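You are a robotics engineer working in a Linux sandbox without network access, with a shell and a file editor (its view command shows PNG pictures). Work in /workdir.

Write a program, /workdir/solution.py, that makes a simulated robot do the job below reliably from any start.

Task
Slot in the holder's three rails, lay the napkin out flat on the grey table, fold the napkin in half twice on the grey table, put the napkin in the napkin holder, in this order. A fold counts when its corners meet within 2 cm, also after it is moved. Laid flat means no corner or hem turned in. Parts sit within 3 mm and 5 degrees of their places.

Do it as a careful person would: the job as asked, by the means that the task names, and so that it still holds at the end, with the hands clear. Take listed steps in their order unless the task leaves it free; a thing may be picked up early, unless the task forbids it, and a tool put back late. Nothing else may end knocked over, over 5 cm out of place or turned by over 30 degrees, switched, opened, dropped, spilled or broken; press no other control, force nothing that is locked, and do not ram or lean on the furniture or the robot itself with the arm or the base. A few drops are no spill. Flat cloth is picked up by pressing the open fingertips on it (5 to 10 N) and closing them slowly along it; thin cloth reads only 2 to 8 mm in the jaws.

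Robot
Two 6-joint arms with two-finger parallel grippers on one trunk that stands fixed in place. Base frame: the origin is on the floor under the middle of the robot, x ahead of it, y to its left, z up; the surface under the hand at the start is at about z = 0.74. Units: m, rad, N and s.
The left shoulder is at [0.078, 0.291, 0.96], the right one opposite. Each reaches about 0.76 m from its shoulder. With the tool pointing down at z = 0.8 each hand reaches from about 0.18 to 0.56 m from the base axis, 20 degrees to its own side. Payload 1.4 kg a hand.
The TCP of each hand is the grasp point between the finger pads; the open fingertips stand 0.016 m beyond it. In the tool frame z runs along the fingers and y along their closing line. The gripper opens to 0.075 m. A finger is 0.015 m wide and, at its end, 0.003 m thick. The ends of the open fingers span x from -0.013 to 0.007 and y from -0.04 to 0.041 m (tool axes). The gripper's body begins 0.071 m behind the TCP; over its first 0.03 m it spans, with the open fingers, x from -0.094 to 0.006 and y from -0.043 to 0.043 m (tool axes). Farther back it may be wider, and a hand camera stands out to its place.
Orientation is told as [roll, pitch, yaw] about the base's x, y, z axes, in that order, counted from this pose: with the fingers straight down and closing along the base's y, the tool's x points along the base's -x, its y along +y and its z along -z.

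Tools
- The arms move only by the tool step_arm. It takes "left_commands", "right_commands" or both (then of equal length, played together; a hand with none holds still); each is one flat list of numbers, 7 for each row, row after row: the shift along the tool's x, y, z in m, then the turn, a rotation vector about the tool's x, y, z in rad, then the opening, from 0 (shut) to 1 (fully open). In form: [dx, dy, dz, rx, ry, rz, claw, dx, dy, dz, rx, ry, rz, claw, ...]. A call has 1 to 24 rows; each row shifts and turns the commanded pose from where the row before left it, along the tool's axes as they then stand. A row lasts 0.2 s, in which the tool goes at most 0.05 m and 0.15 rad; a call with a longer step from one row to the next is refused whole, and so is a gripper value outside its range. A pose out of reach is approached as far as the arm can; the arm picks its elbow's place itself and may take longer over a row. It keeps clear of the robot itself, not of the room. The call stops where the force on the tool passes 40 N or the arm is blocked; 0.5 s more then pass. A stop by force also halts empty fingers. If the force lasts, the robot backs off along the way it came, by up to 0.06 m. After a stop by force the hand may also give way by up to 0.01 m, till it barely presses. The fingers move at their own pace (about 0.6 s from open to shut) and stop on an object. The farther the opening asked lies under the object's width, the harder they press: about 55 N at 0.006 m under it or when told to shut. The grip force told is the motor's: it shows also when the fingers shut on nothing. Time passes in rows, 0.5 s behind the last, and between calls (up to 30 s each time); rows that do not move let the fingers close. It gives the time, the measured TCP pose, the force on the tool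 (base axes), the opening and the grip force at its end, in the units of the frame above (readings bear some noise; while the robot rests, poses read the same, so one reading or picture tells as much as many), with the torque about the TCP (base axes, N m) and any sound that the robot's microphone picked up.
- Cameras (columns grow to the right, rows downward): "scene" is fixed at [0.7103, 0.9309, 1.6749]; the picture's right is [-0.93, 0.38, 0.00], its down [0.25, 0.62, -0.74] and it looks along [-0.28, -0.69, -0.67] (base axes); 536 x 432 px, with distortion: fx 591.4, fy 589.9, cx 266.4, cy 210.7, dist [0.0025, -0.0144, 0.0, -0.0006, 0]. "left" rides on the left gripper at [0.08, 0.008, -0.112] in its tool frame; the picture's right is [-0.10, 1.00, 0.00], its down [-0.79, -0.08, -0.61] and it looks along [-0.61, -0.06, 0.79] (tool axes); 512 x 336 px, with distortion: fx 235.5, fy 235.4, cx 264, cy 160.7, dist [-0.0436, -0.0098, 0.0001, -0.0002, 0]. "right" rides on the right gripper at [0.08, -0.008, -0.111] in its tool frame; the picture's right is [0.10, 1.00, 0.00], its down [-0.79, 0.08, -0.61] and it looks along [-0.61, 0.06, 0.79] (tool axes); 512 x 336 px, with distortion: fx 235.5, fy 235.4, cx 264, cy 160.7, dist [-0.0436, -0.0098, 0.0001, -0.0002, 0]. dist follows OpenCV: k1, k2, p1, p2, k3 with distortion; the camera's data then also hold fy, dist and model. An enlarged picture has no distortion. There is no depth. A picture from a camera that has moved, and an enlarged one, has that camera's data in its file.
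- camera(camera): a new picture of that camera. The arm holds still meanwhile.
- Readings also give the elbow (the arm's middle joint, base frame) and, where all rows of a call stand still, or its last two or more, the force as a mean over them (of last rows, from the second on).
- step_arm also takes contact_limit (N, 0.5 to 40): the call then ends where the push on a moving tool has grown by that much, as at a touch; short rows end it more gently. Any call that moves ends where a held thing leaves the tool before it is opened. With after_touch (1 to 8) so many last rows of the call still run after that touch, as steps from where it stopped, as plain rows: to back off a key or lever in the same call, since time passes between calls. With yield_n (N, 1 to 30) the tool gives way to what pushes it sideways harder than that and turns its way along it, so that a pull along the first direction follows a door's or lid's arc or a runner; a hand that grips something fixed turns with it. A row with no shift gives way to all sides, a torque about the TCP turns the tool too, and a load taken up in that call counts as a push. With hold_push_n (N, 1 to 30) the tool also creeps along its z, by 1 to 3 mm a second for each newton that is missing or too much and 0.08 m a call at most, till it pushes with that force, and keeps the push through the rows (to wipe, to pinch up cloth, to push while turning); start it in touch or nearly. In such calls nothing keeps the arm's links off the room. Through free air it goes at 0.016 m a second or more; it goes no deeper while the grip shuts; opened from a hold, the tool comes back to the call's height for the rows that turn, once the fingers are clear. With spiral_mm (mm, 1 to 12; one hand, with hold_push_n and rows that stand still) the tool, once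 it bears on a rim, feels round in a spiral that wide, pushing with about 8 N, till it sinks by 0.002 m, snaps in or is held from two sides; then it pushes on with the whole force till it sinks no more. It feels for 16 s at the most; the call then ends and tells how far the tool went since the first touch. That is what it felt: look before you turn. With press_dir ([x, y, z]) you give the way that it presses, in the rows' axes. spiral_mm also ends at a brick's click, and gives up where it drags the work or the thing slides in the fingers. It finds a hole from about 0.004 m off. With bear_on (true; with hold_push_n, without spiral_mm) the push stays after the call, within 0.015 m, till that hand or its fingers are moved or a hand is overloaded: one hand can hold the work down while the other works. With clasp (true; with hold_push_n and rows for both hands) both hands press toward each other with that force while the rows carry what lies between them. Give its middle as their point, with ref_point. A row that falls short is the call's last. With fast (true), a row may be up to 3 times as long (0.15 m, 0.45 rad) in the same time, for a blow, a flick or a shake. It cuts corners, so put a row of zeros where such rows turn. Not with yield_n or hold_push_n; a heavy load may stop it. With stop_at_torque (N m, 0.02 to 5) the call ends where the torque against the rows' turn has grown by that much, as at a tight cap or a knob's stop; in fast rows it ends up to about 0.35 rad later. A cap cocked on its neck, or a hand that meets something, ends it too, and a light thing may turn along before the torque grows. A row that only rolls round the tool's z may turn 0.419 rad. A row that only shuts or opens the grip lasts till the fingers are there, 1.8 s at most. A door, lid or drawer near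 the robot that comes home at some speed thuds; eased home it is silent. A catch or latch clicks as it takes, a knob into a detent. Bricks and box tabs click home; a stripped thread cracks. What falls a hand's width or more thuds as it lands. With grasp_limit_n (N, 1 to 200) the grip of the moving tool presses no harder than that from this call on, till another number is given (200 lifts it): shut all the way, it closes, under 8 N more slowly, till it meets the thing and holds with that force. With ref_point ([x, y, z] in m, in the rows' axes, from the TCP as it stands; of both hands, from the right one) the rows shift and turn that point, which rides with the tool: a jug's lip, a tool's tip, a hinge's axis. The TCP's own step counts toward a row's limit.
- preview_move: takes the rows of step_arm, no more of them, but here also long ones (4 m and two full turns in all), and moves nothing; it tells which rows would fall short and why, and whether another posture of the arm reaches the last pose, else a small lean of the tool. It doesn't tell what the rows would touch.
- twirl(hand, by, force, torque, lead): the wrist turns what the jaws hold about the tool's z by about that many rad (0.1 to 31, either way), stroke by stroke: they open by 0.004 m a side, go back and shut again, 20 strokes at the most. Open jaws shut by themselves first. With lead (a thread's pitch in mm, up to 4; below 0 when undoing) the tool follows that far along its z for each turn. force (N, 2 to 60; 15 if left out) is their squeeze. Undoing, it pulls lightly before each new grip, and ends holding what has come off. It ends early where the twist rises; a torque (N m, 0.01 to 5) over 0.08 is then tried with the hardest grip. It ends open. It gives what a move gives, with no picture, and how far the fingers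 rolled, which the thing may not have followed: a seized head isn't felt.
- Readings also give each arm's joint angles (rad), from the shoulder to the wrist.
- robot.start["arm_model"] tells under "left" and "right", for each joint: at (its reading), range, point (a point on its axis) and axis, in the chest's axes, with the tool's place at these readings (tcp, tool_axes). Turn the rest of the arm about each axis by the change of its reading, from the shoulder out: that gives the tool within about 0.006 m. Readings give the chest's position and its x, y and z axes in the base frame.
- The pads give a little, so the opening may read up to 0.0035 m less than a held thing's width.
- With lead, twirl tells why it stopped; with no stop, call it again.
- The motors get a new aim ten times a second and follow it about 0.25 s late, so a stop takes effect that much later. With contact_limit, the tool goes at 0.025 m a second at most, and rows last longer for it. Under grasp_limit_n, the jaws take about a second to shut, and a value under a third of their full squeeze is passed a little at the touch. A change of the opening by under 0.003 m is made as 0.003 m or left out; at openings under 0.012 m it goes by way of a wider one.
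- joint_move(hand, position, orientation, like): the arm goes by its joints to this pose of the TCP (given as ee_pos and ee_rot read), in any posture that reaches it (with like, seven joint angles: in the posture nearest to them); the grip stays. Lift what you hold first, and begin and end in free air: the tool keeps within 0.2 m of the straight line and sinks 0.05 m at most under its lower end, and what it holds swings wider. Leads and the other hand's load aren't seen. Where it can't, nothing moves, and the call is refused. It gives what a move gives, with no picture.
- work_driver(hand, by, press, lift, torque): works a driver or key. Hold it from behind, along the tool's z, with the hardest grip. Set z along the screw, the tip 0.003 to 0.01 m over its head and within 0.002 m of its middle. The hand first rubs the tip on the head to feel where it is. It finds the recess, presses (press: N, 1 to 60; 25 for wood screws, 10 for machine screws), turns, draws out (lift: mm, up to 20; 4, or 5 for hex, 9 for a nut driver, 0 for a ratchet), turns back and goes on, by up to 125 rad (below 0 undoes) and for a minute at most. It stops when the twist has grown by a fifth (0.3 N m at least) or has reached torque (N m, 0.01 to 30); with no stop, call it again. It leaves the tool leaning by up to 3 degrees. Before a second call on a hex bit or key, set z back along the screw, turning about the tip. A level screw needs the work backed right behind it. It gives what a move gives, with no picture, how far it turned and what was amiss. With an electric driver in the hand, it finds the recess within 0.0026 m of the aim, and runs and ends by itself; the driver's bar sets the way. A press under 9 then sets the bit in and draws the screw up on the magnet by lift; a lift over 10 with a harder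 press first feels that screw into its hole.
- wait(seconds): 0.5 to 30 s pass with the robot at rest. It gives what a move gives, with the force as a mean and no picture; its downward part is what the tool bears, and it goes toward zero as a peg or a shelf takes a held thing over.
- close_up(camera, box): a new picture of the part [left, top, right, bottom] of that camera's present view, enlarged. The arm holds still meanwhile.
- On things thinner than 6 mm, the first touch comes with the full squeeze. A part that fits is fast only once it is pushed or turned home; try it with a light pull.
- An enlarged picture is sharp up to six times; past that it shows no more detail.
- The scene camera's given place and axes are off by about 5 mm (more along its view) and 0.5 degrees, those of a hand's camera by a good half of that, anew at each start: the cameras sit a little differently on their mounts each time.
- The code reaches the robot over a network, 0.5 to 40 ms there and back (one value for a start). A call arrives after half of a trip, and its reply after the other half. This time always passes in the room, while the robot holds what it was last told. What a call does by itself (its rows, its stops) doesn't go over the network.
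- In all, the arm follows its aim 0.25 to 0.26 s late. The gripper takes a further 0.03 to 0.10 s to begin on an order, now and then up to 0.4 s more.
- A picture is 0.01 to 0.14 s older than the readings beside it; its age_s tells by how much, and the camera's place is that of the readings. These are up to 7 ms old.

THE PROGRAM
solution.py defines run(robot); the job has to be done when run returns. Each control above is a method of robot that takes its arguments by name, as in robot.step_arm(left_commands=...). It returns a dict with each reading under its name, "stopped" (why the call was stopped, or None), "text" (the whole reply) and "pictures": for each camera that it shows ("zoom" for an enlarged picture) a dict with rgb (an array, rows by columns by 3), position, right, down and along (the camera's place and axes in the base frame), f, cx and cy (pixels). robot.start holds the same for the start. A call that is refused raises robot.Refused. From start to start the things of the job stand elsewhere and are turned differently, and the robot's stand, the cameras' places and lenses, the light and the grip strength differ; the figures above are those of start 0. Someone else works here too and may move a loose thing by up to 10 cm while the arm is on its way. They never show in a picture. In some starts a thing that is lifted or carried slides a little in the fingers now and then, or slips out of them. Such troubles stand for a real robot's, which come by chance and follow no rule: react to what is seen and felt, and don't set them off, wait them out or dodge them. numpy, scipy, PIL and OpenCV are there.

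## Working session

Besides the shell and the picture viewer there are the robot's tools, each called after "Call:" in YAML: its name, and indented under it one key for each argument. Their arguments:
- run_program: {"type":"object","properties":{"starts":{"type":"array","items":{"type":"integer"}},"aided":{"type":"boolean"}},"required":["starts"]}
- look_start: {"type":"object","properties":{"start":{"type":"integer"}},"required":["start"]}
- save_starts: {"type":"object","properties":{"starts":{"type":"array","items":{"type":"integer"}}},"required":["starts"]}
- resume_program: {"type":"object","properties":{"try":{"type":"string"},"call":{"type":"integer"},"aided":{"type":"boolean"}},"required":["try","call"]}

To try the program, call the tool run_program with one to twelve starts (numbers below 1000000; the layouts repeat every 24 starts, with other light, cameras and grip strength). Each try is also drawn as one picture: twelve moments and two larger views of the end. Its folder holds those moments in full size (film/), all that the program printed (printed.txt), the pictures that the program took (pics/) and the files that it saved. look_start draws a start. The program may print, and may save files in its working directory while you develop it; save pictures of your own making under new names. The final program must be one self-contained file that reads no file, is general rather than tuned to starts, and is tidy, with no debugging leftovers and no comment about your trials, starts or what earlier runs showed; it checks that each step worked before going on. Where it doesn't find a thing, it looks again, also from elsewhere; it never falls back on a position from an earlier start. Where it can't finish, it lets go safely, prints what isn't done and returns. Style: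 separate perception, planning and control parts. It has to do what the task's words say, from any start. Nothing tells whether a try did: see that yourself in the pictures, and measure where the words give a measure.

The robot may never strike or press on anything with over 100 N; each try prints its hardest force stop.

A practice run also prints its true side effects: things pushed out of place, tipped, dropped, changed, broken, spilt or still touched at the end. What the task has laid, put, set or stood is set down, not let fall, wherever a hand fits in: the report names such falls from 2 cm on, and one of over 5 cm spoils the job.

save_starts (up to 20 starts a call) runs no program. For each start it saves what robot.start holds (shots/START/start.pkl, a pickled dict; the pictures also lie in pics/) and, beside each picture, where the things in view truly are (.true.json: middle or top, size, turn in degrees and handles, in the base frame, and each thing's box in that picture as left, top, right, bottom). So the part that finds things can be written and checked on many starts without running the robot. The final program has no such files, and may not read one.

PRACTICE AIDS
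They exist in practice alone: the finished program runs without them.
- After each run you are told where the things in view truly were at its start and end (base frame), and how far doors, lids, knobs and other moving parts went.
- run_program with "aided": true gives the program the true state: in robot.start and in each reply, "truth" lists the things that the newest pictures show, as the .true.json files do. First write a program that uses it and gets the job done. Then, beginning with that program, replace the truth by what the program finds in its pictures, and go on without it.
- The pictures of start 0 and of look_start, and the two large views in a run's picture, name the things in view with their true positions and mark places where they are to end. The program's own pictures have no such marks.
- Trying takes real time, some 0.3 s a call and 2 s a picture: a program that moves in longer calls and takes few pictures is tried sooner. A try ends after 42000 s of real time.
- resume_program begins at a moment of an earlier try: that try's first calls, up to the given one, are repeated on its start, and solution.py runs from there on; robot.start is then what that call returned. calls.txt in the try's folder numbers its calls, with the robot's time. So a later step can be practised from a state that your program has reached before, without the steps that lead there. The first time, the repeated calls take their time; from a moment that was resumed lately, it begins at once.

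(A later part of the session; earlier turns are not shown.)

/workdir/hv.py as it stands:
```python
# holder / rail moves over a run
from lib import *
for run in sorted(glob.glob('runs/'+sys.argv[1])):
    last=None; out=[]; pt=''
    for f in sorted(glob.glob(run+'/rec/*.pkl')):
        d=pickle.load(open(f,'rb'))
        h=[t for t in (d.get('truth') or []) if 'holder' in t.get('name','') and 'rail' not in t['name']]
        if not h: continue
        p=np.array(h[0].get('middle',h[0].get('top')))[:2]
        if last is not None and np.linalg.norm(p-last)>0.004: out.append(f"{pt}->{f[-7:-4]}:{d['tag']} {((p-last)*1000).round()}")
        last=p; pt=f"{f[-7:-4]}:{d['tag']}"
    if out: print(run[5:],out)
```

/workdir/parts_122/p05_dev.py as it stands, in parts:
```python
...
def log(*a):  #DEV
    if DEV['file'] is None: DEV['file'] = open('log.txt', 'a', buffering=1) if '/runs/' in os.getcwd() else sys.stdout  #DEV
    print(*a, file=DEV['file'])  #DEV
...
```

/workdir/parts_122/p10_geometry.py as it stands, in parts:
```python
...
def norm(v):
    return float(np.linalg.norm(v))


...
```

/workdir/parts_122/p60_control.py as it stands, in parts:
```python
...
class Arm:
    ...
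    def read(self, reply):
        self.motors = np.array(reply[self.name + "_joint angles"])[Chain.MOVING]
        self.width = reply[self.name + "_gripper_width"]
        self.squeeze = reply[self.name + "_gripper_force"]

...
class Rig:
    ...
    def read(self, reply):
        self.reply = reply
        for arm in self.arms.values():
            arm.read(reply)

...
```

Call:
run_program:
  starts: [241,243,245,247,249,250,251,253,255,257,259,263]
  aided: true

```text
start 241: the program ran to its end; ended at 1846 s after 1171 calls; force stops 0; side effects: none; picture: runs/123_start241/film.png
truly, at the start (base frame, m): rhinestone rail middle [0.287, 0.23, 0.752], turned -85.0 degrees; rhinestone rail middle [0.336, 0.361, 0.752], turned -96.0 degrees; rhinestone rail middle [0.384, 0.341, 0.752], turned -88.0 degrees; napkin middle [0.424, -0.054, 0.756], its own corners [[0.466, -0.03, 0.741], [0.476, -0.049, 0.758], [0.451, -0.188, 0.741], [0.314, -0.009, 0.741]], 33% lying open; grey table top [0.595, 0.03, 0.74], turned -90.0 degrees; napkin holder top [0.54, 0.305, 0.748], turned -90.0 degrees; napkin holder middle [0.54, 0.305, 0.766], turned -90.0 degrees; little drawer middle [0.344, 0.555, 0.755], turned -90.0 degrees; little drawer middle [0.499, 0.515, 0.755], turned -90.0 degrees
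truly, at the end (base frame, m): rhinestone rail middle [0.539, 0.19, 0.76], turned 0.0 degrees; rhinestone rail middle [0.539, 0.42, 0.76], turned -180.0 degrees; rhinestone rail middle [0.655, 0.305, 0.76], turned 90.0 degrees; napkin middle [0.53, 0.298, 0.753], its own corners [[0.444, 0.232, 0.75], [0.443, 0.232, 0.749], [0.445, 0.229, 0.754], [0.448, 0.231, 0.751]], 24% lying open; grey table top [0.595, 0.03, 0.74], turned -90.0 degrees; napkin holder top [0.54, 0.305, 0.748], turned -90.0 degrees; little drawer middle [0.344, 0.555, 0.755], turned -90.0 degrees; red tape gun middle [0.449, -0.476, 0.769], turned 10.0 degrees; little drawer middle [0.499, 0.515, 0.755], turned -90.0 degrees; brown carton left bottom flap middle [0.358, -0.665, 0.748], turned to 0.0 degrees (shut 90.0, open 0.0); little drawer middle [0.344, 0.68, 0.755], turned -90.0 degrees; napkin holder middle [0.54, 0.305, 0.766], turned -90.0 degrees; brown carton front bottom flap middle [0.354, -0.69, 0.742], turned to 0.0 degrees (shut 90.0, open 0.0); brown carton left wall middle [0.445, -0.665, 0.748], turned to 2.0 degrees (shut 90.0, open 0.0); brown carton middle [0.445, -0.69, 0.742], turned -90.0 degrees; chest top middle [0.505, 0.658, 0.755], turned -90.0 degrees
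truly, parts that move: brown carton left bottom flap turns from 90 (shut) to 0 (open) degrees: 0 at the start, 0 to 0 on the way, 0 at the end; brown carton front bottom flap turns from 90 (shut) to 0 (open) degrees: 0 at the start, 0 to 0 on the way, 0 at the end; brown carton left wall turns from 90 (shut) to 0 (open) degrees: 2 at the start, 2 to 2 on the way, 2 at the end; brown carton left top flap turns from 90 (shut) to 0 (open) degrees: 0 at the start, 0 to 0 on the way, 0 at the end; brown carton front top flap turns from 90 (shut) to 0 (open) degrees: 0 at the start, 0 to 0 on the way, 0 at the end
Done: the rails are slotted in and the folded napkin lies in the holder.

start 243: the program ran to its end; ended at 807 s after 534 calls; force stops 0; side effects: none; picture: runs/123_start243/film.png
truly, at the start (base frame, m): rhinestone rail middle [0.255, 0.262, 0.752], turned -94.0 degrees; rhinestone rail middle [0.207, 0.322, 0.752], turned 90.0 degrees; rhinestone rail middle [0.297, 0.345, 0.752], turned 89.0 degrees; napkin middle [0.425, -0.049, 0.754], its own corners [[0.468, -0.017, 0.741], [0.518, -0.084, 0.741], [0.45, -0.183, 0.741], [0.315, 0.034, 0.741]], 36% lying open; grey table top [0.545, 0.03, 0.74], turned -90.0 degrees; napkin holder top [0.49, 0.305, 0.748], turned -90.0 degrees; napkin holder middle [0.49, 0.305, 0.766], turned -90.0 degrees; little drawer middle [0.449, 0.515, 0.755], turned -90.0 degrees; little drawer middle [0.294, 0.555, 0.755], turned -90.0 degrees
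truly, at the end (base frame, m): rhinestone rail middle [0.489, 0.42, 0.76], turned 0.0 degrees; rhinestone rail middle [0.489, 0.19, 0.76], turned 0.0 degrees; rhinestone rail middle [0.605, 0.306, 0.76], turned -90.0 degrees; napkin middle [0.472, 0.291, 0.751], its own corners [[0.399, 0.205, 0.749], [0.397, 0.213, 0.749], [0.387, 0.218, 0.752], [0.394, 0.21, 0.749]], 26% lying open; grey table top [0.545, 0.03, 0.74], turned -90.0 degrees; napkin holder top [0.49, 0.305, 0.748], turned -90.0 degrees; red tape gun middle [0.399, -0.476, 0.769], turned 10.0 degrees; little drawer middle [0.294, 0.555, 0.755], turned -90.0 degrees; little drawer middle [0.449, 0.515, 0.755], turned -90.0 degrees; napkin holder middle [0.49, 0.305, 0.766], turned -90.0 degrees; brown carton left bottom flap middle [0.308, -0.665, 0.748], turned to 0.0 degrees (shut 90.0, open 0.0); little drawer middle [0.294, 0.68, 0.755], turned -90.0 degrees; brown carton left wall middle [0.395, -0.665, 0.748], turned to 2.0 degrees (shut 90.0, open 0.0); brown carton front bottom flap middle [0.304, -0.69, 0.742], turned to 0.0 degrees (shut 90.0, open 0.0); chest top middle [0.455, 0.658, 0.755], turned -90.0 degrees; brown carton middle [0.395, -0.69, 0.742], turned -90.0 degrees
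truly, parts that move: brown carton left wall turns from 90 (shut) to 0 (open) degrees: 2 at the start, 2 to 2 on the way, 2 at the end; brown carton left top flap turns from 90 (shut) to 0 (open) degrees: 0 at the start, 0 to 0 on the way, 0 at the end; brown carton left bottom flap turns from 90 (shut) to 0 (open) degrees: 0 at the start, 0 to 0 on the way, 0 at the end; brown carton front bottom flap turns from 90 (shut) to 0 (open) degrees: 0 at the start, 0 to 0 on the way, 0 at the end; brown carton front top flap turns from 90 (shut) to 0 (open) degrees: 0 at the start, 0 to 0 on the way, 0 at the end
Done: the rails are slotted in and the folded napkin lies in the holder.

start 245: the program ran to its end; ended at 823 s after 538 calls; force stops 0; side effects: none; picture: runs/123_start245/film.png
truly, at the start (base frame, m): rhinestone rail middle [0.275, 0.223, 0.752], turned -90.0 degrees; rhinestone rail middle [0.333, 0.14, 0.752], turned -84.0 degrees; rhinestone rail middle [0.389, 0.204, 0.752], turned -89.0 degrees; napkin middle [0.512, -0.21, 0.759], its own corners [[0.538, -0.168, 0.741], [0.608, -0.231, 0.743], [0.516, -0.357, 0.741], [0.448, -0.176, 0.741]], 30% lying open; grey table top [0.595, -0.07, 0.74], turned -90.0 degrees; napkin holder top [0.54, 0.205, 0.748], turned -90.0 degrees; napkin holder middle [0.54, 0.205, 0.766], turned -90.0 degrees; little drawer middle [0.344, 0.455, 0.755], turned -90.0 degrees; little drawer middle [0.499, 0.415, 0.755], turned -90.0 degrees
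truly, at the end (base frame, m): rhinestone rail middle [0.539, 0.091, 0.76], turned 0.0 degrees; rhinestone rail middle [0.538, 0.321, 0.76], turned 0.0 degrees; rhinestone rail middle [0.654, 0.206, 0.76], turned -90.0 degrees; napkin middle [0.525, 0.191, 0.751], its own corners [[0.44, 0.119, 0.752], [0.456, 0.104, 0.749], [0.443, 0.114, 0.752], [0.446, 0.126, 0.755]], 28% lying open; grey table top [0.595, -0.07, 0.74], turned -90.0 degrees; napkin holder top [0.539, 0.205, 0.748], turned -90.0 degrees; little drawer middle [0.344, 0.455, 0.755], turned -90.0 degrees; little drawer middle [0.344, 0.58, 0.755], turned -90.0 degrees; little drawer middle [0.499, 0.415, 0.755], turned -90.0 degrees; red tape gun middle [0.449, -0.576, 0.769], turned 10.0 degrees; chest top middle [0.505, 0.558, 0.755], turned -90.0 degrees; napkin holder middle [0.539, 0.205, 0.766], turned -90.0 degrees; brown carton left bottom flap middle [0.358, -0.765, 0.748], turned to 0.0 degrees (shut 90.0, open 0.0); chest base middle [0.495, 0.73, 0.812], turned -90.0 degrees; brown carton left wall middle [0.445, -0.765, 0.748], turned to 2.0 degrees (shut 90.0, open 0.0); brown carton front bottom flap middle [0.354, -0.79, 0.742], turned to 0.0 degrees (shut 90.0, open 0.0)
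truly, parts that move: brown carton left bottom flap turns from 90 (shut) to 0 (open) degrees: 0 at the start, 0 to 0 on the way, 0 at the end; brown carton front bottom flap turns from 90 (shut) to 0 (open) degrees: 0 at the start, 0 to 0 on the way, 0 at the end; brown carton left wall turns from 90 (shut) to 0 (open) degrees: 2 at the start, 2 to 2 on the way, 2 at the end
Done: the rails are slotted in and the folded napkin lies in the holder.

start 247: the program ran to its end; ended at 1799 s after 1147 calls; force stops 0; side effects: napkin is still touched; picture: runs/123_start247/film.png
truly, at the start (base frame, m): rhinestone rail middle [0.203, 0.166, 0.752], turned -91.0 degrees; rhinestone rail middle [0.236, 0.188, 0.752], turned -92.0 degrees; rhinestone rail middle [0.274, 0.16, 0.752], turned -93.0 degrees; napkin middle [0.356, -0.144, 0.757], its own corners [[0.411, -0.12, 0.741], [0.461, -0.184, 0.754], [0.333, -0.252, 0.746], [0.279, -0.039, 0.741]], 34% lying open; grey table top [0.495, -0.07, 0.74], turned -90.0 degrees; napkin holder top [0.44, 0.205, 0.748], turned -90.0 degrees; napkin holder middle [0.44, 0.205, 0.766], turned -90.0 degrees; little drawer middle [0.399, 0.415, 0.755], turned -90.0 degrees; little drawer middle [0.244, 0.455, 0.755], turned -90.0 degrees
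truly, at the end (base frame, m): rhinestone rail middle [0.439, 0.091, 0.76], turned 0.0 degrees; rhinestone rail middle [0.438, 0.321, 0.76], turned 0.0 degrees; rhinestone rail middle [0.554, 0.205, 0.76], turned -90.0 degrees; napkin middle [0.473, -0.14, 0.746], its own corners [[0.406, -0.086, 0.745], [0.447, -0.045, 0.741], [0.41, -0.052, 0.744], [0.438, -0.056, 0.755]], 25% lying open; grey table top [0.495, -0.07, 0.74], turned -90.0 degrees; napkin holder top [0.439, 0.206, 0.748], turned -90.0 degrees; little drawer middle [0.244, 0.455, 0.755], turned -90.0 degrees; little drawer middle [0.399, 0.415, 0.755], turned -90.0 degrees; napkin holder middle [0.439, 0.206, 0.766], turned -90.0 degrees; chest leaflet middle [0.644, 0.58, 0.873], turned -90.0 degrees
truly, parts that move: brown carton left bottom flap turns from 90 (shut) to 0 (open) degrees: 0 at the start, 0 to 0 on the way, 0 at the end; brown carton left wall turns from 90 (shut) to 0 (open) degrees: 2 at the start, 2 to 2 on the way, 2 at the end; brown carton left top flap turns from 90 (shut) to 0 (open) degrees: 0 at the start, 0 to 0 on the way, 0 at the end; brown carton front bottom flap turns from 90 (shut) to 0 (open) degrees: 0 at the start, 0 to 0 on the way, 0 at the end; brown carton front top flap turns from 90 (shut) to 0 (open) degrees: 0 at the start, 0 to 0 on the way, 0 at the end

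start 249: the program ran to its end; ended at 831 s after 553 calls; force stops 0; side effects: none; picture: runs/123_start249/film.png
truly, at the start (base frame, m): rhinestone rail middle [0.286, 0.138, 0.752], turned 85.0 degrees; rhinestone rail middle [0.339, 0.204, 0.752], turned -90.0 degrees; rhinestone rail middle [0.379, 0.207, 0.752], turned -93.0 degrees; napkin middle [0.43, -0.233, 0.756], its own corners [[0.448, -0.18, 0.741], [0.523, -0.227, 0.741], [0.456, -0.31, 0.741], [0.299, -0.184, 0.742]], 35% lying open; grey table top [0.595, -0.07, 0.74], turned -90.0 degrees; napkin holder top [0.54, 0.205, 0.748], turned -90.0 degrees; napkin holder middle [0.54, 0.205, 0.766], turned -90.0 degrees; little drawer middle [0.344, 0.455, 0.755], turned -90.0 degrees; little drawer middle [0.499, 0.415, 0.755], turned -90.0 degrees
truly, at the end (base frame, m): rhinestone rail middle [0.539, 0.091, 0.76], turned -180.0 degrees; rhinestone rail middle [0.539, 0.321, 0.76], turned 0.0 degrees; rhinestone rail middle [0.654, 0.205, 0.76], turned -90.0 degrees; napkin middle [0.529, 0.193, 0.751], its own corners [[0.453, 0.116, 0.753], [0.445, 0.121, 0.758], [0.443, 0.123, 0.749], [0.455, 0.119, 0.754]], 27% lying open; grey table top [0.595, -0.07, 0.74], turned -90.0 degrees; napkin holder top [0.54, 0.205, 0.748], turned -90.0 degrees; little drawer middle [0.344, 0.455, 0.755], turned -90.0 degrees; little drawer middle [0.344, 0.58, 0.755], turned -90.0 degrees; red tape gun middle [0.449, -0.576, 0.769], turned 10.0 degrees; little drawer middle [0.499, 0.415, 0.755], turned -90.0 degrees; chest top middle [0.505, 0.558, 0.755], turned -90.0 degrees; napkin holder middle [0.54, 0.205, 0.766], turned -90.0 degrees; brown carton left bottom flap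 middle [0.358, -0.765, 0.748], turned to 0.0 degrees (shut 90.0, open 0.0); chest base middle [0.495, 0.73, 0.812], turned -90.0 degrees; brown carton left wall middle [0.445, -0.765, 0.748], turned to 2.0 degrees (shut 90.0, open 0.0); brown carton front bottom flap middle [0.354, -0.79, 0.742], turned to 0.0 degrees (shut 90.0, open 0.0)
truly, parts that move: brown carton left bottom flap turns from 90 (shut) to 0 (open) degrees: 0 at the start, 0 to 0 on the way, 0 at the end; brown carton front bottom flap turns from 90 (shut) to 0 (open) degrees: 0 at the start, 0 to 0 on the way, 0 at the end; brown carton left wall turns from 90 (shut) to 0 (open) degrees: 2 at the start, 2 to 2 on the way, 2 at the end
Done: the rails are slotted in and the folded napkin lies in the holder.

start 250: the program crashed; ended at 1409 s after 854 calls; force stops 0; side effects: napkin is still touched; picture: runs/123_start250/film.png
truly, at the start (base frame, m): rhinestone rail middle [0.191, 0.121, 0.752], turned -86.0 degrees; rhinestone rail middle [0.231, 0.157, 0.752], turned -89.0 degrees; rhinestone rail middle [0.271, 0.047, 0.752], turned -91.0 degrees; napkin middle [0.432, -0.236, 0.757], its own corners [[0.458, -0.188, 0.741], [0.526, -0.21, 0.751], [0.45, -0.307, 0.751], [0.31, -0.251, 0.741]], 33% lying open; grey table top [0.495, -0.12, 0.74], turned -90.0 degrees; napkin holder top [0.44, 0.155, 0.748], turned -90.0 degrees; napkin holder middle [0.44, 0.155, 0.766], turned -90.0 degrees; little drawer middle [0.399, 0.365, 0.755], turned -90.0 degrees; little drawer middle [0.244, 0.405, 0.755], turned -90.0 degrees; chest top middle [0.405, 0.508, 0.755], turned -90.0 degrees
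truly, at the end (base frame, m): rhinestone rail middle [0.439, 0.041, 0.76], turned 0.0 degrees; rhinestone rail middle [0.437, 0.271, 0.76], turned 0.0 degrees; rhinestone rail middle [0.553, 0.155, 0.76], turned -90.0 degrees; napkin middle [0.284, -0.128, 0.926], its own corners [[0.287, -0.147, 0.741], [0.293, -0.054, 0.782], [0.301, -0.013, 1.109], [0.213, -0.162, 0.904]], 12% lying open; grey table top [0.495, -0.12, 0.74], turned -90.0 degrees; napkin holder top [0.439, 0.156, 0.748], turned -90.0 degrees; napkin holder middle [0.439, 0.156, 0.766], turned -90.0 degrees
truly, parts that move: brown carton left bottom flap turns from 90 (shut) to 0 (open) degrees: 0 at the start, 0 to 0 on the way, 0 at the end; brown carton left wall turns from 90 (shut) to 0 (open) degrees: 2 at the start, 2 to 2 on the way, 2 at the end; brown carton left top flap turns from 90 (shut) to 0 (open) degrees: 0 at the start, 0 to 0 on the way, 0 at the end
75, in <module>
  File "solution.py", line 3243, in run
    stow_napkin(bench)
    ~~~~~~~~~~~^^^^^^^
  File "solution.py", line 3221, in stow_napkin
    sheet = sheet and folder.quarter(sheet)
                      ~~~~~~~~~~~~~~^^^^^^^
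  File "solution.py", line 3132, in quarter
    if not self.turn_hem(turn):
           ~~~~~~~~~~~~~^^^^^^
  File "solution.py", line 3081, in turn_hem
    if not self.hang(turn):
           ~~~~~~~~~^^^^^^
  File "solution.py", line 3067, in hang
    if not self.follow(turn, stations, 0.02):
           ~~~~~~~~~~~^^^^^^^^^^^^^^^^^^^^^^
  File "solution.py", line 3059, in follow
    self.rig.move(*[{arm: Way(turn.pose(arm, *station)) for arm in self.bench.arms} for station in stations], speed=speed, free=False)
    ~~~~~~~~~~~~~^^^^^^^^^^^^^^^^^^^^^^^^^^^^^^^^^^^^^^^^^^^^^^^^^^^^^^^^^^^^^^^^^^^^^^^^^^^^^^^^^^^^^^^^^^^^^^^^^^^^^^^^^^^^^^^^^^^^^
  File "solution.py", line 1881, in move
    count = max(self.rows_for(arm, way, speed) for arm, way in leg.items())
  File "solution.py", line 1881, in <genexpr>
    count = max(self.rows_for(arm, way, speed) for arm, way in leg.items())
                ~~~~~~~~~~~~~^^^^^^^^^^^^^^^^^
  File "solution.py", line 1907, in rows_for
    q = arm.goal_q if way.pose is None else arm.chain.solve(way.pose, None if way.swing else arm.goal_q)[0]
                                            ~~~~~~~~~~~~~~~^^^^^^^^^^^^^^^^^^^^^^^^^^^^^^^^^^^^^^^^^^^^^
  File "solution.py", line 1054, in solve
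    error = np.r_[tip - tool @ FINGERTIP, rotvec(aim @ tool.R.T)]
                                          ~~~~~~^^^^^^^^^^^^^^^^
  File "solution.py", line 130, in rotvec
    return unit(sine) * angle if angle < 3 else Rotation.from_matrix(matrix).as_rotvec()
                                                ~~~~~~~~~~~~~~~~~~~~^^^^^^^^
  File "scipy/spatial/transform/_rotation.pyx", line 1159, in scipy.spatial.transform._rotation.Rotation.from_matrix
    u, s, vh = gufunc(a, signature=signature)
               ~~~~~~^^^^^^^^^^^^^^^^^^^^^^^^
    raise LinAlgError("SVD did not converge")
numpy.linalg.LinAlgError: SVD did not converge

start 251: the program ran to its end; ended at 1564 s after 1028 calls; force stops 0; side effects: none; picture: runs/123_start251/film.png
truly, at the start (base frame, m): rhinestone rail middle [0.286, 0.272, 0.752], turned -87.0 degrees; rhinestone rail middle [0.337, 0.311, 0.752], turned -88.0 degrees; rhinestone rail middle [0.38, 0.295, 0.752], turned -88.0 degrees; napkin middle [0.44, -0.113, 0.756], its own corners [[0.479, -0.082, 0.741], [0.528, -0.141, 0.742], [0.477, -0.198, 0.742], [0.338, -0.049, 0.741]], 27% lying open; grey table top [0.595, -0.02, 0.74], turned -90.0 degrees; napkin holder top [0.54, 0.255, 0.748], turned -90.0 degrees; napkin holder middle [0.54, 0.255, 0.766], turned -90.0 degrees; little drawer middle [0.344, 0.505, 0.755], turned -90.0 degrees; little drawer middle [0.499, 0.465, 0.755], turned -90.0 degrees
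truly, at the end (base frame, m): rhinestone rail middle [0.539, 0.143, 0.76], turned 1.0 degrees; rhinestone rail middle [0.534, 0.373, 0.76], turned 1.0 degrees; rhinestone rail middle [0.653, 0.26, 0.76], turned -89.0 degrees; napkin middle [0.527, 0.25, 0.752], its own corners [[0.446, 0.172, 0.754], [0.447, 0.179, 0.749], [0.447, 0.174, 0.749], [0.45, 0.169, 0.754]], 25% lying open; grey table top [0.595, -0.02, 0.74], turned -90.0 degrees; napkin holder top [0.538, 0.258, 0.748], turned -89.0 degrees; little drawer middle [0.344, 0.505, 0.755], turned -90.0 degrees; red tape gun middle [0.449, -0.526, 0.769], turned 10.0 degrees; little drawer middle [0.344, 0.63, 0.755], turned -90.0 degrees; little drawer middle [0.499, 0.465, 0.755], turned -90.0 degrees; chest top middle [0.505, 0.608, 0.755], turned -90.0 degrees; brown carton left bottom flap middle [0.358, -0.715, 0.748], turned to 0.0 degrees (shut 90.0, open 0.0); napkin holder middle [0.538, 0.258, 0.766], turned -89.0 degrees; brown carton front bottom flap middle [0.354, -0.74, 0.742], turned to 0.0 degrees (shut 90.0, open 0.0); brown carton left wall middle [0.445, -0.715, 0.748], turned to 2.0 degrees (shut 90.0, open 0.0); brown carton middle [0.445, -0.74, 0.742], turned -90.0 degrees
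truly, parts that move: brown carton left bottom flap turns from 90 (shut) to 0 (open) degrees: 0 at the start, 0 to 0 on the way, 0 at the end; brown carton front bottom flap turns from 90 (shut) to 0 (open) degrees: 0 at the start, 0 to 0 on the way, 0 at the end; brown carton left wall turns from 90 (shut) to 0 (open) degrees: 2 at the start, 2 to 2 on the way, 2 at the end; brown carton left top flap turns from 90 (shut) to 0 (open) degrees: 0 at the start, 0 to 0 on the way, 0 at the end
Done: the rails are slotted in and the folded napkin lies in the holder.

start 253: the program ran to its end; ended at 1871 s after 1194 calls; force stops 0; side effects: napkin is still touched; picture: runs/123_start253/film.png
truly, at the start (base frame, m): rhinestone rail middle [0.24, 0.177, 0.752], turned -90.0 degrees; rhinestone rail middle [0.28, 0.152, 0.752], turned -97.0 degrees; rhinestone rail middle [0.328, 0.134, 0.752], turned -90.0 degrees; napkin middle [0.487, -0.246, 0.756], its own corners [[0.535, -0.216, 0.741], [0.566, -0.258, 0.759], [0.491, -0.382, 0.741], [0.373, -0.174, 0.741]], 33% lying open; grey table top [0.545, -0.12, 0.74], turned -90.0 degrees; napkin holder top [0.49, 0.155, 0.748], turned -90.0 degrees; napkin holder middle [0.49, 0.155, 0.766], turned -90.0 degrees; little drawer middle [0.449, 0.365, 0.755], turned -90.0 degrees; little drawer middle [0.294, 0.405, 0.755], turned -90.0 degrees
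truly, at the end (base frame, m): rhinestone rail middle [0.489, 0.043, 0.76], turned 0.0 degrees; rhinestone rail middle [0.487, 0.274, 0.76], turned 1.0 degrees; rhinestone rail middle [0.604, 0.16, 0.76], turned -89.0 degrees; napkin middle [0.29, -0.182, 0.731], its own corners [[0.197, -0.328, 0.656], [0.42, -0.337, 0.755], [0.459, -0.028, 0.741], [0.204, -0.024, 0.689]], 79% lying open; grey table top [0.545, -0.12, 0.74], turned -90.0 degrees; napkin holder top [0.488, 0.158, 0.748], turned -89.0 degrees; napkin holder middle [0.488, 0.158, 0.766], turned -89.0 degrees; red tape gun middle [0.399, -0.626, 0.769], turned 10.0 degrees

start 255: the program ran to its end; ended at 2228 s after 1408 calls; force stops 0; side effects: napkin is still touched; picture: runs/123_start255/film.png
truly, at the start (base frame, m): rhinestone rail middle [0.294, 0.213, 0.752], turned 87.0 degrees; rhinestone rail middle [0.337, 0.145, 0.752], turned -87.0 degrees; rhinestone rail middle [0.392, 0.243, 0.752], turned -90.0 degrees; napkin middle [0.465, -0.202, 0.759], its own corners [[0.488, -0.161, 0.741], [0.555, -0.208, 0.741], [0.455, -0.322, 0.741], [0.35, -0.16, 0.741]], 30% lying open; grey table top [0.595, -0.12, 0.74], turned -90.0 degrees; napkin holder top [0.54, 0.155, 0.748], turned -90.0 degrees; napkin holder middle [0.54, 0.155, 0.766], turned -90.0 degrees; little drawer middle [0.344, 0.405, 0.755], turned -90.0 degrees; little drawer middle [0.499, 0.365, 0.755], turned -90.0 degrees
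truly, at the end (base frame, m): rhinestone rail middle [0.538, 0.042, 0.76], turned -180.0 degrees; rhinestone rail middle [0.536, 0.272, 0.76], turned 0.0 degrees; rhinestone rail middle [0.654, 0.158, 0.76], turned -90.0 degrees; napkin middle [0.362, -0.135, 0.744], its own corners [[0.523, -0.014, 0.747], [0.505, -0.291, 0.741], [0.3, -0.283, 0.744], [0.305, -0.081, 0.744]], 63% lying open; grey table top [0.595, -0.12, 0.74], turned -90.0 degrees; napkin holder top [0.538, 0.156, 0.748], turned -90.0 degrees; napkin holder middle [0.538, 0.156, 0.766], turned -90.0 degrees; red tape gun middle [0.449, -0.626, 0.769], turned 10.0 degrees; little drawer middle [0.499, 0.365, 0.755], turned -90.0 degrees
truly, parts that move: brown carton left bottom flap turns from 90 (shut) to 0 (open) degrees: 0 at the start, 0 to 0 on the way, 0 at the end

start 257: the program ran to its end; ended at 2045 s after 1256 calls; force stops 0; side effects: napkin is still touched; picture: runs/123_start257/film.png
truly, at the start (base frame, m): rhinestone rail middle [0.241, 0.255, 0.752], turned -90.0 degrees; rhinestone rail middle [0.327, 0.306, 0.752], turned -88.0 degrees; rhinestone rail middle [0.209, 0.189, 0.752], turned -92.0 degrees; napkin middle [0.368, -0.181, 0.756], its own corners [[0.387, -0.126, 0.741], [0.464, -0.155, 0.742], [0.461, -0.286, 0.741], [0.244, -0.162, 0.741]], 35% lying open; grey table top [0.545, -0.02, 0.74], turned -90.0 degrees; napkin holder top [0.49, 0.255, 0.748], turned -90.0 degrees; napkin holder middle [0.49, 0.255, 0.766], turned -90.0 degrees; little drawer middle [0.449, 0.465, 0.755], turned -90.0 degrees; little drawer middle [0.294, 0.505, 0.755], turned -90.0 degrees; chest top middle [0.455, 0.608, 0.755], turned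 -90.0 degrees
truly, at the end (base frame, m): rhinestone rail middle [0.489, 0.141, 0.76], turned 0.0 degrees; rhinestone rail middle [0.489, 0.37, 0.76], turned 0.0 degrees; rhinestone rail middle [0.604, 0.256, 0.76], turned -90.0 degrees; napkin middle [0.395, -0.244, 0.781], its own corners [[0.262, -0.176, 0.741], [0.462, -0.285, 0.784], [0.396, -0.225, 0.741], [0.366, -0.303, 0.777]], 22% lying open; grey table top [0.545, -0.02, 0.74], turned -90.0 degrees; napkin holder top [0.49, 0.255, 0.748], turned -90.0 degrees; red tape gun middle [0.399, -0.526, 0.769], turned 10.0 degrees; brown carton left wall middle [0.395, -0.715, 0.748], turned to 2.0 degrees (shut 90.0, open 0.0); brown carton left bottom flap middle [0.308, -0.715, 0.748], turned to 0.0 degrees (shut 90.0, open 0.0)
truly, parts that move: brown carton left wall turns from 90 (shut) to 0 (open) degrees: 2 at the start, 2 to 2 on the way, 2 at the end; brown carton left top flap turns from 90 (shut) to 0 (open) degrees: 0 at the start, 0 to 0 on the way, 0 at the end; brown carton left bottom flap turns from 90 (shut) to 0 (open) degrees: 0 at the start, 0 to 0 on the way, 0 at the end; brown carton front bottom flap turns from 90 (shut) to 0 (open) degrees: 0 at the start, 0 to 0 on the way, 0 at the end

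start 259: the program ran to its end; ended at 1621 s after 1030 calls; force stops 0; side effects: napkin is still touched; picture: runs/123_start259/film.png
truly, at the start (base frame, m): rhinestone rail middle [0.218, 0.221, 0.752], turned -90.0 degrees; rhinestone rail middle [0.263, 0.183, 0.752], turned -82.0 degrees; rhinestone rail middle [0.334, 0.199, 0.752], turned -92.0 degrees; napkin middle [0.451, -0.138, 0.757], its own corners [[0.485, -0.12, 0.741], [0.543, -0.17, 0.75], [0.474, -0.262, 0.741], [0.365, -0.044, 0.741]], 33% lying open; grey table top [0.545, -0.07, 0.74], turned -90.0 degrees; napkin holder top [0.49, 0.205, 0.748], turned -90.0 degrees; napkin holder middle [0.49, 0.205, 0.766], turned -90.0 degrees; little drawer middle [0.449, 0.415, 0.755], turned -90.0 degrees; little drawer middle [0.294, 0.455, 0.755], turned -90.0 degrees
truly, at the end (base frame, m): rhinestone rail middle [0.489, 0.091, 0.76], turned 0.0 degrees; rhinestone rail middle [0.489, 0.321, 0.76], turned 0.0 degrees; rhinestone rail middle [0.605, 0.205, 0.76], turned -90.0 degrees; napkin middle [0.341, -0.249, 0.771], its own corners [[0.318, -0.223, 0.741], [0.349, -0.214, 0.741], [0.409, -0.222, 0.741], [0.393, -0.278, 0.765]], 20% lying open; grey table top [0.545, -0.07, 0.74], turned -90.0 degrees; napkin holder top [0.49, 0.206, 0.748], turned -90.0 degrees; red tape gun middle [0.399, -0.576, 0.769], turned 10.0 degrees; napkin holder middle [0.49, 0.206, 0.766], turned -90.0 degrees
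truly, parts that move: brown carton left bottom flap turns from 90 (shut) to 0 (open) degrees: 0 at the start, 0 to 0 on the way, 0 at the end; brown carton left wall turns from 90 (shut) to 0 (open) degrees: 2 at the start, 2 to 2 on the way, 2 at the end; brown carton left top flap turns from 90 (shut) to 0 (open) degrees: 0 at the start, 0 to 0 on the way, 0 at the end; brown carton front bottom flap turns from 90 (shut) to 0 (open) degrees: 0 at the start, 0 to 0 on the way, 0 at the end

start 263: the program ran to its end; ended at 1066 s after 723 calls; force stops 0; side effects: none; picture: runs/123_start263/film.png
truly, at the start (base frame, m): rhinestone rail middle [0.249, 0.177, 0.752], turned 86.0 degrees; rhinestone rail middle [0.288, 0.175, 0.752], turned -91.0 degrees; rhinestone rail middle [0.325, 0.145, 0.752], turned -92.0 degrees; napkin middle [0.444, -0.238, 0.757], its own corners [[0.471, -0.167, 0.746], [0.529, -0.221, 0.77], [0.49, -0.312, 0.741], [0.33, -0.221, 0.741]], 31% lying open; grey table top [0.545, -0.12, 0.74], turned -90.0 degrees; napkin holder top [0.49, 0.155, 0.748], turned -90.0 degrees; napkin holder middle [0.49, 0.155, 0.766], turned -90.0 degrees; little drawer middle [0.449, 0.365, 0.755], turned -90.0 degrees; little drawer middle [0.294, 0.405, 0.755], turned -90.0 degrees
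truly, at the end (base frame, m): rhinestone rail middle [0.491, 0.041, 0.76], turned -180.0 degrees; rhinestone rail middle [0.488, 0.271, 0.76], turned 0.0 degrees; rhinestone rail middle [0.605, 0.157, 0.76], turned -90.0 degrees; napkin middle [0.476, 0.14, 0.751], its own corners [[0.393, 0.076, 0.75], [0.393, 0.083, 0.749], [0.397, 0.052, 0.749], [0.399, 0.05, 0.749]], 27% lying open; grey table top [0.545, -0.12, 0.74], turned -90.0 degrees; napkin holder top [0.489, 0.156, 0.748], turned -90.0 degrees; little drawer middle [0.294, 0.405, 0.755], turned -90.0 degrees; little drawer middle [0.294, 0.53, 0.755], turned -90.0 degrees; little drawer middle [0.449, 0.365, 0.755], turned -90.0 degrees; chest top middle [0.455, 0.508, 0.755], turned -90.0 degrees; red tape gun middle [0.399, -0.626, 0.769], turned 10.0 degrees; chest base middle [0.445, 0.68, 0.812], turned -90.0 degrees; napkin holder middle [0.489, 0.156, 0.766], turned -90.0 degrees; chest leaflet middle [0.694, 0.53, 0.873], turned -90.0 degrees
truly, parts that move: brown carton left bottom flap turns from 90 (shut) to 0 (open) degrees: 0 at the start, 0 to 0 on the way, 0 at the end
Done: the rails are slotted in and the folded napkin lies in the holder.
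```

```bash
cd /workdir; python st.py '123_*'; python hv.py '123_*'
```

```text
241:  >.33 | U:- c0 a01 >.81 | COMB >.97 | >.94 | COMB >.97 | Tf*:21 >.69 | COMB >.0 | >.99 | >.97 | COMB >.98 | >.93 | COMB >.99 | Tf*:12 >.77 | COMB >.0 | FLAT@1571 pinchLR FOLD1 True m28 m29 FOLD2 False >.27 | U:- U:2 c3 TOW >.26 | U:- c1 TAKE TOW >.43 | U:a cnone TOW >.28 | U:0 c3 a3 TOW >.38 | U:b c3 a30 >.78 | COMB >.96 | FLAT@3278 pinchLR FOLD1 True m11 FOLD2 True >.25 | SLIDE >.25 | SLIDE >.25 | >.25 | t12/20 t12/20 >.25 | >.25 | t12/21 t13/21 >.24 | h5/6 h11/6 DONE [4111]
243:  >.36 | U:- ca a01 >.59 | COMB >.86 | >.85 | COMB >.98 | FLAT@923 pinchLR FOLD1 True m5 FOLD2 True >.27 | SLIDE >.27 | SLIDE >.26 | >.26 | t5/22 t6/22 >.26 | h18/18 >.26 | h17/18 h17/18 DONE [1545]
245:  >.3 | U:- c0 a01 >.6 | COMB >.77 | Tf*:32 >.8 | COMB >.99 | >.95 | COMB >.98 | FLAT@1002 pinchLR FOLD1 True m16 FOLD2 True >.27 | SLIDE >.27 | SLIDE >.26 | SLIDE >.26 | >.26 | t8/30 t13/30 >.28 | h21/25 >.28 | h16/25 h23/25 DONE [1646]
247:  >.34 | U:- c1 TAKE TOW >.44 | U:- c0 a01 !other >.32 | U:- U:a c2 a2 TOW >.29 | U:- U:0 c2 a23 !other >.35 | U:a cc a2b >.73 | COMB >.98 | >.98 | COMB >.97 | FLAT@1983 pinchLR FOLD1 True m5 FOLD2 True >.28 | SLIDE >.27 | SLIDE >.27 | >.27 | PUT False >.27 | U:- c2 a21 !other >.47 | U:- c2 a21 !other >.43 | U:a c2 a21 !other >.6 | COMB >.94 | >.96 | COMB >.96 | FLAT@3529 pinchLR FOLD1 True m35 m31 m31 FOLD2 False >.27 | U:- U:2 watchdog [4478]
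249:  >.35 | U:- c1 a10 >.47 | U:a c1 a12 >.67 | COMB >.83 | >.82 | COMB >.98 | FLAT@1101 pinchLR FOLD1 True m13 FOLD2 True >.27 | SLIDE >.27 | SLIDE >.27 | >.27 | t13/13 t14/13 >.27 | h12/14 h22/14 DONE [1766]
250:  >.33 | U:d c1 a1 TOW >.26 | U:- cnone TOW >.23 | U:- U:b c- a2 TOW >.26 | U:b cc a2 TOW >.26 | U:0 U:- cnone TOW >.22 | U:- ca a13 >.28 | U:b U:0 c2 a23 !other >.75 | COMB >.96 | >.93 | COMB >.98 | >.87 | COMB >.94 | >.9 | COMB >.96 | FLAT@2922 pinchLR FOLD1 True [3139]
251:  >.27 | U:- U:3 c1 a10 >.83 | COMB >.97 | FLAT@676 pinchLR FOLD1 True m5 FOLD2 True >.26 | SLIDE >.26 | SLIDE >.26 | >.26 | e99/0 PUT False >.26 | U:- c0 a01 >.38 | U:- c0 a01 >.4 | U:b c0 a03 >.74 | COMB >.96 | >.94 | COMB >.97 | Tf*:23 TAKE >.95 | >.86 | COMB >.96 | >.94 | COMB >.99 | FLAT@2813 pinchLR FOLD1 True m5 FOLD2 True >.26 | SLIDE >.26 | SLIDE >.26 | >.26 | t5/31 t9/31 >.25 | h5/12 h12/12 DONE [3348]
253:  >.33 | U:- c0 a01 >.68 | COMB >.93 | >.94 | COMB >.99 | >.92 | COMB >.99 | FLAT@1019 pinchLR FOLD1 True m15 FOLD2 True >.32 | SLIDE >.33 | SLIDE >.33 | >.33 | PUT False >.33 | U:- cnone TOW >.29 | U:- U:1 c3 TOW >.45 | U:d c1 a12 >.36 | U:c cb a0b >.22 | U:- c3 a32 >.59 | Tf*:01 >.38 | U:- ca a01 >.23 | U:b c0 a03 >.53 | COMB >.76 | SLIDE >.77 | Tf*:b2 >.6 | COMB !other >.86 | >.84 | COMB >.97 | >.96 | COMB watchdog [4498]
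255:  >.3 | U:b c0 a0- >.39 | U:- c0 a01 >.7 | COMB >.98 | >.98 | >.89 | COMB >.95 | >.9 | COMB >.98 | FLAT@1353 pinchLR FOLD1 True m5 FOLD2 True >.27 | SLIDE >.27 | SLIDE >.27 | >.27 | e99/0 PUT False >.27 | U:- cd a32 >.76 | COMB >.93 | >.93 | >.79 | COMB >.94 | SLIDE-SQUARE >.93 | >.94 | >.84 | COMB >.95 | >.94 | >.84 | COMB >.98 | SLIDE >.96 | Tf*:30 >.8 | COMB >.99 | >.98 | FLAT@3166 pinchLR FOLD1 True FOLD2 False >.52 | U:- c3 a32 >.53 | COMB >.7 | SLIDE >.66 | Tf*:-1 >.58 | COMB >.73 | >.72 | Tf*:d2 >.63 | COMB watchdog [4500]
257:  >.35 | U:- c0 a01 >.64 | T:0b >.37 | U:- c0 a03 >.54 | U:- c0 a1d >.31 | U:- c0 a01 >.71 | COMB >.94 | >.93 | COMB >.97 | FLAT@2071 pinchLR FOLD1 True m45 m46 FOLD2 False >.27 | U:- c0 a01 >.69 | COMB >.95 | >.92 | COMB >.97 | >.9 | COMB >.98 | >.93 | COMB >.97 | FLAT@3314 pinchLR FOLD1 True m9 FOLD2 True >.26 | SLIDE >.26 | SLIDE >.26 | >.26 | t9/24 t8/24 >.26 | >.26 | t8/24 t8/24 >.24 | h6/14 h31/14 >.24 | h6/14 h24/14 PUT False >.24 | TAKEOUT >.32 | U:b ca watchdog [4494]
259:  >.33 | U:- ca a01 >.72 | COMB >.99 | >.98 | COMB >.99 | FLAT@811 pinchLR FOLD1 True m5 FOLD2 True >.26 | SLIDE >.26 | SLIDE >.26 | >.26 | e99/0 PUT False >.26 | U:- c0 a01 >.26 | U:d U:a cnone TOW >.26 | U:- c3 a31 >.26 | U:a c1 a1 TOW >.33 | U:c cb a13 >.28 | U:d U:2 ca a03 >.24 | U:- c0 a03 >.39 | U:- c0 a0d >.35 | U:- c- watchdog [4498]
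263:  >.31 | U:a c1 a12 >.71 | COMB >.97 | FLAT@662 pinchLR FOLD1 True m5 FOLD2 True >.26 | SLIDE >.26 | SLIDE >.26 | >.26 | t7/13 t7/13 >.26 | h26/32 >.26 | h26/32 PUT False >.26 | TAKEOUT >.22 | U:- c0 a30 >.74 | COMB >.98 | FLAT@1820 pinchLR FOLD1 True m5 FOLD2 True >.26 | SLIDE >.27 | SLIDE >.27 | >.27 | t5/21 t7/21 >.27 | h5/34 h6/34 DONE [2349]
```

```bash
cd /workdir && cat > gs.py <<'EOF'
# true widest gap along each second fold: half(near,far) | land | slides... | under, tow, inside
import sys,glob,re,ast,numpy as np
def g(l):
    c=np.array(ast.literal_eval(re.search(r'(\[\[.*\]\])',l)[1]))[:4]; return c,np.linalg.norm(c[:,None]-c,axis=-1)
for run in sum([sorted(glob.glob('runs/'+x)) for x in sys.argv[1].split(',')],[]):
    for part in open(run+'/log.txt').read().split('FOLD1 True')[1:]:
        out=[]
        for l in part.splitlines():
            if l.startswith('HEM before'):
                c,d=g(l); o=np.argsort(c[:,0]); out.append('half %d,%d'%(d[o[0],o[1]],d[o[2],o[3]]))
            elif l.startswith(('NAPKIN z-left','NAPKIN check4','NAPKIN z-under','NAPKIN z-tow','NAPKIN z-laid')): out.append({'z-left':'L','check4':'','z-under':'u','z-tow':'tow','z-laid':'in'}[l.split()[1]]+'%d'%g(l)[1].max())
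            elif l.startswith('MEND '): out.append('(m'+l.split()[1]+')')
            elif l.startswith('GAP '): out.append('('+l.split()[1][0]+l.split()[2]+')')
            elif l.startswith(('FOLD2 False','PUT','DONE','watchdog')): out.append(l); break
        print(run[-3:],' '.join(out))
EOF
python gs.py '122_*,123_*'
```

```text
216 half 11,6 watchdog
217 half 25,19 L23 (m24) watchdog
220 half 1,21 FOLD2 False
220 half 6,5 L11 (m5) 11 12 12 12 13 13 13 13 PUT False
222 half 15,5 L14 (m14) 14 17 17 19 19 19 (t19) (t19) PUT False
222 half 8,19 L41 (m45) L44 (m29) L45 (m10) 45 44 41 41 41 (t22) PUT False
224 half 7,5 L11 (m6) 11 12 10 11 11 (t7) (t10) u11 tow11 in10 10 (h6) (h16) DONE
228 half 30,12 L15 (m11) 15 13 12 12 PUT False
228 half 15,24 watchdog
230 half 8,7 L9 (m5) 9 9 11 10 10 (t5) (t6) u10 tow10 in6 6 (h5) (h7) DONE
232 half 1,3 L17 (m9) 17 17 17 17 17 (t7) (t10) u25 tow58 in203 205 PUT False
232 half 25,3 L103 (m26) L99 (m73) FOLD2 False
234 half 1,5 L10 (m5) 10 10 10 10 (t5) (t10) u10 tow11 in11 11 (h6) (h20) PUT False
236 half 4,14 L17 (m10) 16 21 21 21 (t15) (t22) PUT False
236 half 11,12 L20 (m17) 20 17 14 14 (t10) (t18) u13 tow12 in9 8 (h6) (h13) DONE
238 half 36,11 L115 (m9) 116 116 116 117 117 (t13) (t15) u113 tow124 in110 110 PUT False
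238 half 32,9 L37 (m11) 37 36 watchdog
241 half 5,16 L28 (m28) L34 (m29) FOLD2 False
241 half 1,2 L17 (m11) 17 18 19 19 (t12) (t12) u19 20 20 (t12) (t13) u20 tow18 in5 6 (h5) (h11) DONE
243 half 9,6 L21 (m5) 21 21 21 21 (t5) (t6) u21 tow22 in17 17 (h18) 17 (h17) (h17) DONE
245 half 8,4 L35 (m16) 34 32 29 29 29 (t8) (t13) u30 tow30 in24 24 (h21) 24 (h16) (h23) DONE
247 half 14,35 L108 (m5) 107 99 93 93 PUT False
247 half 14,15 L35 (m35) L33 (m31) L31 (m31) FOLD2 False
249 half 7,5 L13 (m13) 12 12 13 13 (t13) (t14) u13 tow15 in13 13 (h12) (h22) DONE
250 half 19,14
251 half 2,5 L20 (m5) 20 19 18 18 (e99) PUT False
251 half 6,21 L30 (m5) 30 30 30 30 (t5) (t9) u31 tow30 in11 11 (h5) (h12) DONE
253 half 19,5 L96 (m15) 97 99 99 99 PUT False
255 half 5,3 L12 (m5) 12 11 13 13 (e99) PUT False
255 half 30,19 FOLD2 False
257 half 16,32 L44 (m45) L48 (m46) FOLD2 False
257 half 8,7 L23 (m9) 23 24 23 23 (t9) (t8) u23 23 23 (t8) (t8) u23 tow23 in13 13 (h6) (h31) 13 (h6) (h24) PUT False
259 half 7,5 L14 (m5) 14 14 13 13 (e99) PUT False
263 half 6,5 L13 (m5) 13 12 12 12 (t7) (t7) u13 tow17 in30 31 (h26) 31 (h26) PUT False
263 half 4,7 L21 (m5) 21 21 21 21 (t5) (t7) u21 tow28 in33 33 (h5) (h6) DONE
```

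```bash
cd /workdir && cat f3.py; python f3.py '122_*,123_*' 2>&1 | tail -40; grep -h "^SHEET" runs/123_start263/log.txt | tail -6
```

```text
import sys,glob,re,ast,numpy as np
A=[]
for g in sys.argv[1:]:
  for d in sorted(glob.glob('runs/'+g)):
    st={}; cor={}
    for l in open(d+'/log.txt'):
        if l.startswith('NAPKIN'): c=np.array(ast.literal_eval(l[l.index('[['):l.index(']]')+2]))[:,:2].astype(float); tag=l.split()[1]
        if l.startswith('FLAT'):
            c0=c; far=np.argsort(c[:,1])[:2]; near=np.argsort(c[:,1])[2:]; I=dict(right=far[np.argsort(c[far,0])],left=near[np.argsort(c[near,0])]); st={h:dict(n=0,side=np.linalg.norm(c[I[h][0]]-c[I[h][1]])) for h in I}
        if not st: continue
        if l.startswith('  widths {') and 'drifts' in l:
            W=ast.literal_eval(l[9:l.index('}')+1]); D=ast.literal_eval(l[l.index('drifts')+7:])
            for (h,w),dr in zip(W.items(),D): st[h].update(n=st[h]['n']+1,w=w*1000,dr=dr)
        if l.startswith('NAPKIN') and tag=='z-pinched':
            for h in I: st[h]['mv']=(c-c0)[I[h],0]
        if l.startswith('NAPKIN') and tag=='z-laid' and 'dr' in st['left']:
            y=-.55; p=c@np.array([[np.cos(y),-np.sin(y)],[np.sin(y),np.cos(y)]])
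            for h in I: s=st[h]; A.append([int(d[5:8]),int(d[-3:]),h=='right',s['n'],s['side'],s['w']*10,s['dr'],*s['mv'],(p[I[h][1]]-p[I[h][0]])[1]])
        if l.startswith('FOLD1'): st={}
A=np.array(A).round().astype(int)
for r in (0,1):
    for s in (A[:,0]<118,A[:,0]>=118): print('LR'[r],np.sort(A[s&(A[:,2]==r),-1]).tolist())
print('run start right n side w drift mv F'); print(A[np.abs(A[:,-1]-1)>7]); G=A[np.abs(A[:,-1]-1)<=7]
for r in (0,1): print(G[G[:,2]==r].mean(0).round(1),G[G[:,2]==r].std(0).round(1))
Traceback (most recent call last):
  File "/workdir/f3.py", line 22, in <module>
    for s in (A[:,0]<118,A[:,0]>=118): print('LR'[r],np.sort(A[s&(A[:,2]==r),-1]).tolist())
              ~^^^^^
IndexError: too many indices for array: array is 1-dimensional, but 2 were indexed
SHEET [ 393. -164.] -0.01 [328. 331.] rim [10.  4.  3.  3.  3.] unseen 1 place [ 388. -176.] 0.0
SHEET [ 498. -165.] 2.89 [166. 169.] rim [5. 4. 3. 3. 3.] unseen 0 place [ 504. -178.] 2.84
SHEET [ 483. -195.] -2.17 [168. 166.] rim [6. 4. 3. 3. 3.] unseen 0 place [ 469. -194.] -2.55
SHEET [ 484. -197.] -1.48 [169. 166.] rim [7. 4. 4. 3. 3.] unseen 0 place [ 469. -194.] -1.65
SHEET [ 476. -213.] -1.49 [164. 164.] rim [6. 4. 4. 3. 3.] unseen 7 place [ 484. -197.] -1.48
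SHEET [472. 140.] -1.64 [170. 162.] rim [7. 2. 2. 2. 2.] unseen 21 place [484. 157.] -1.57
```

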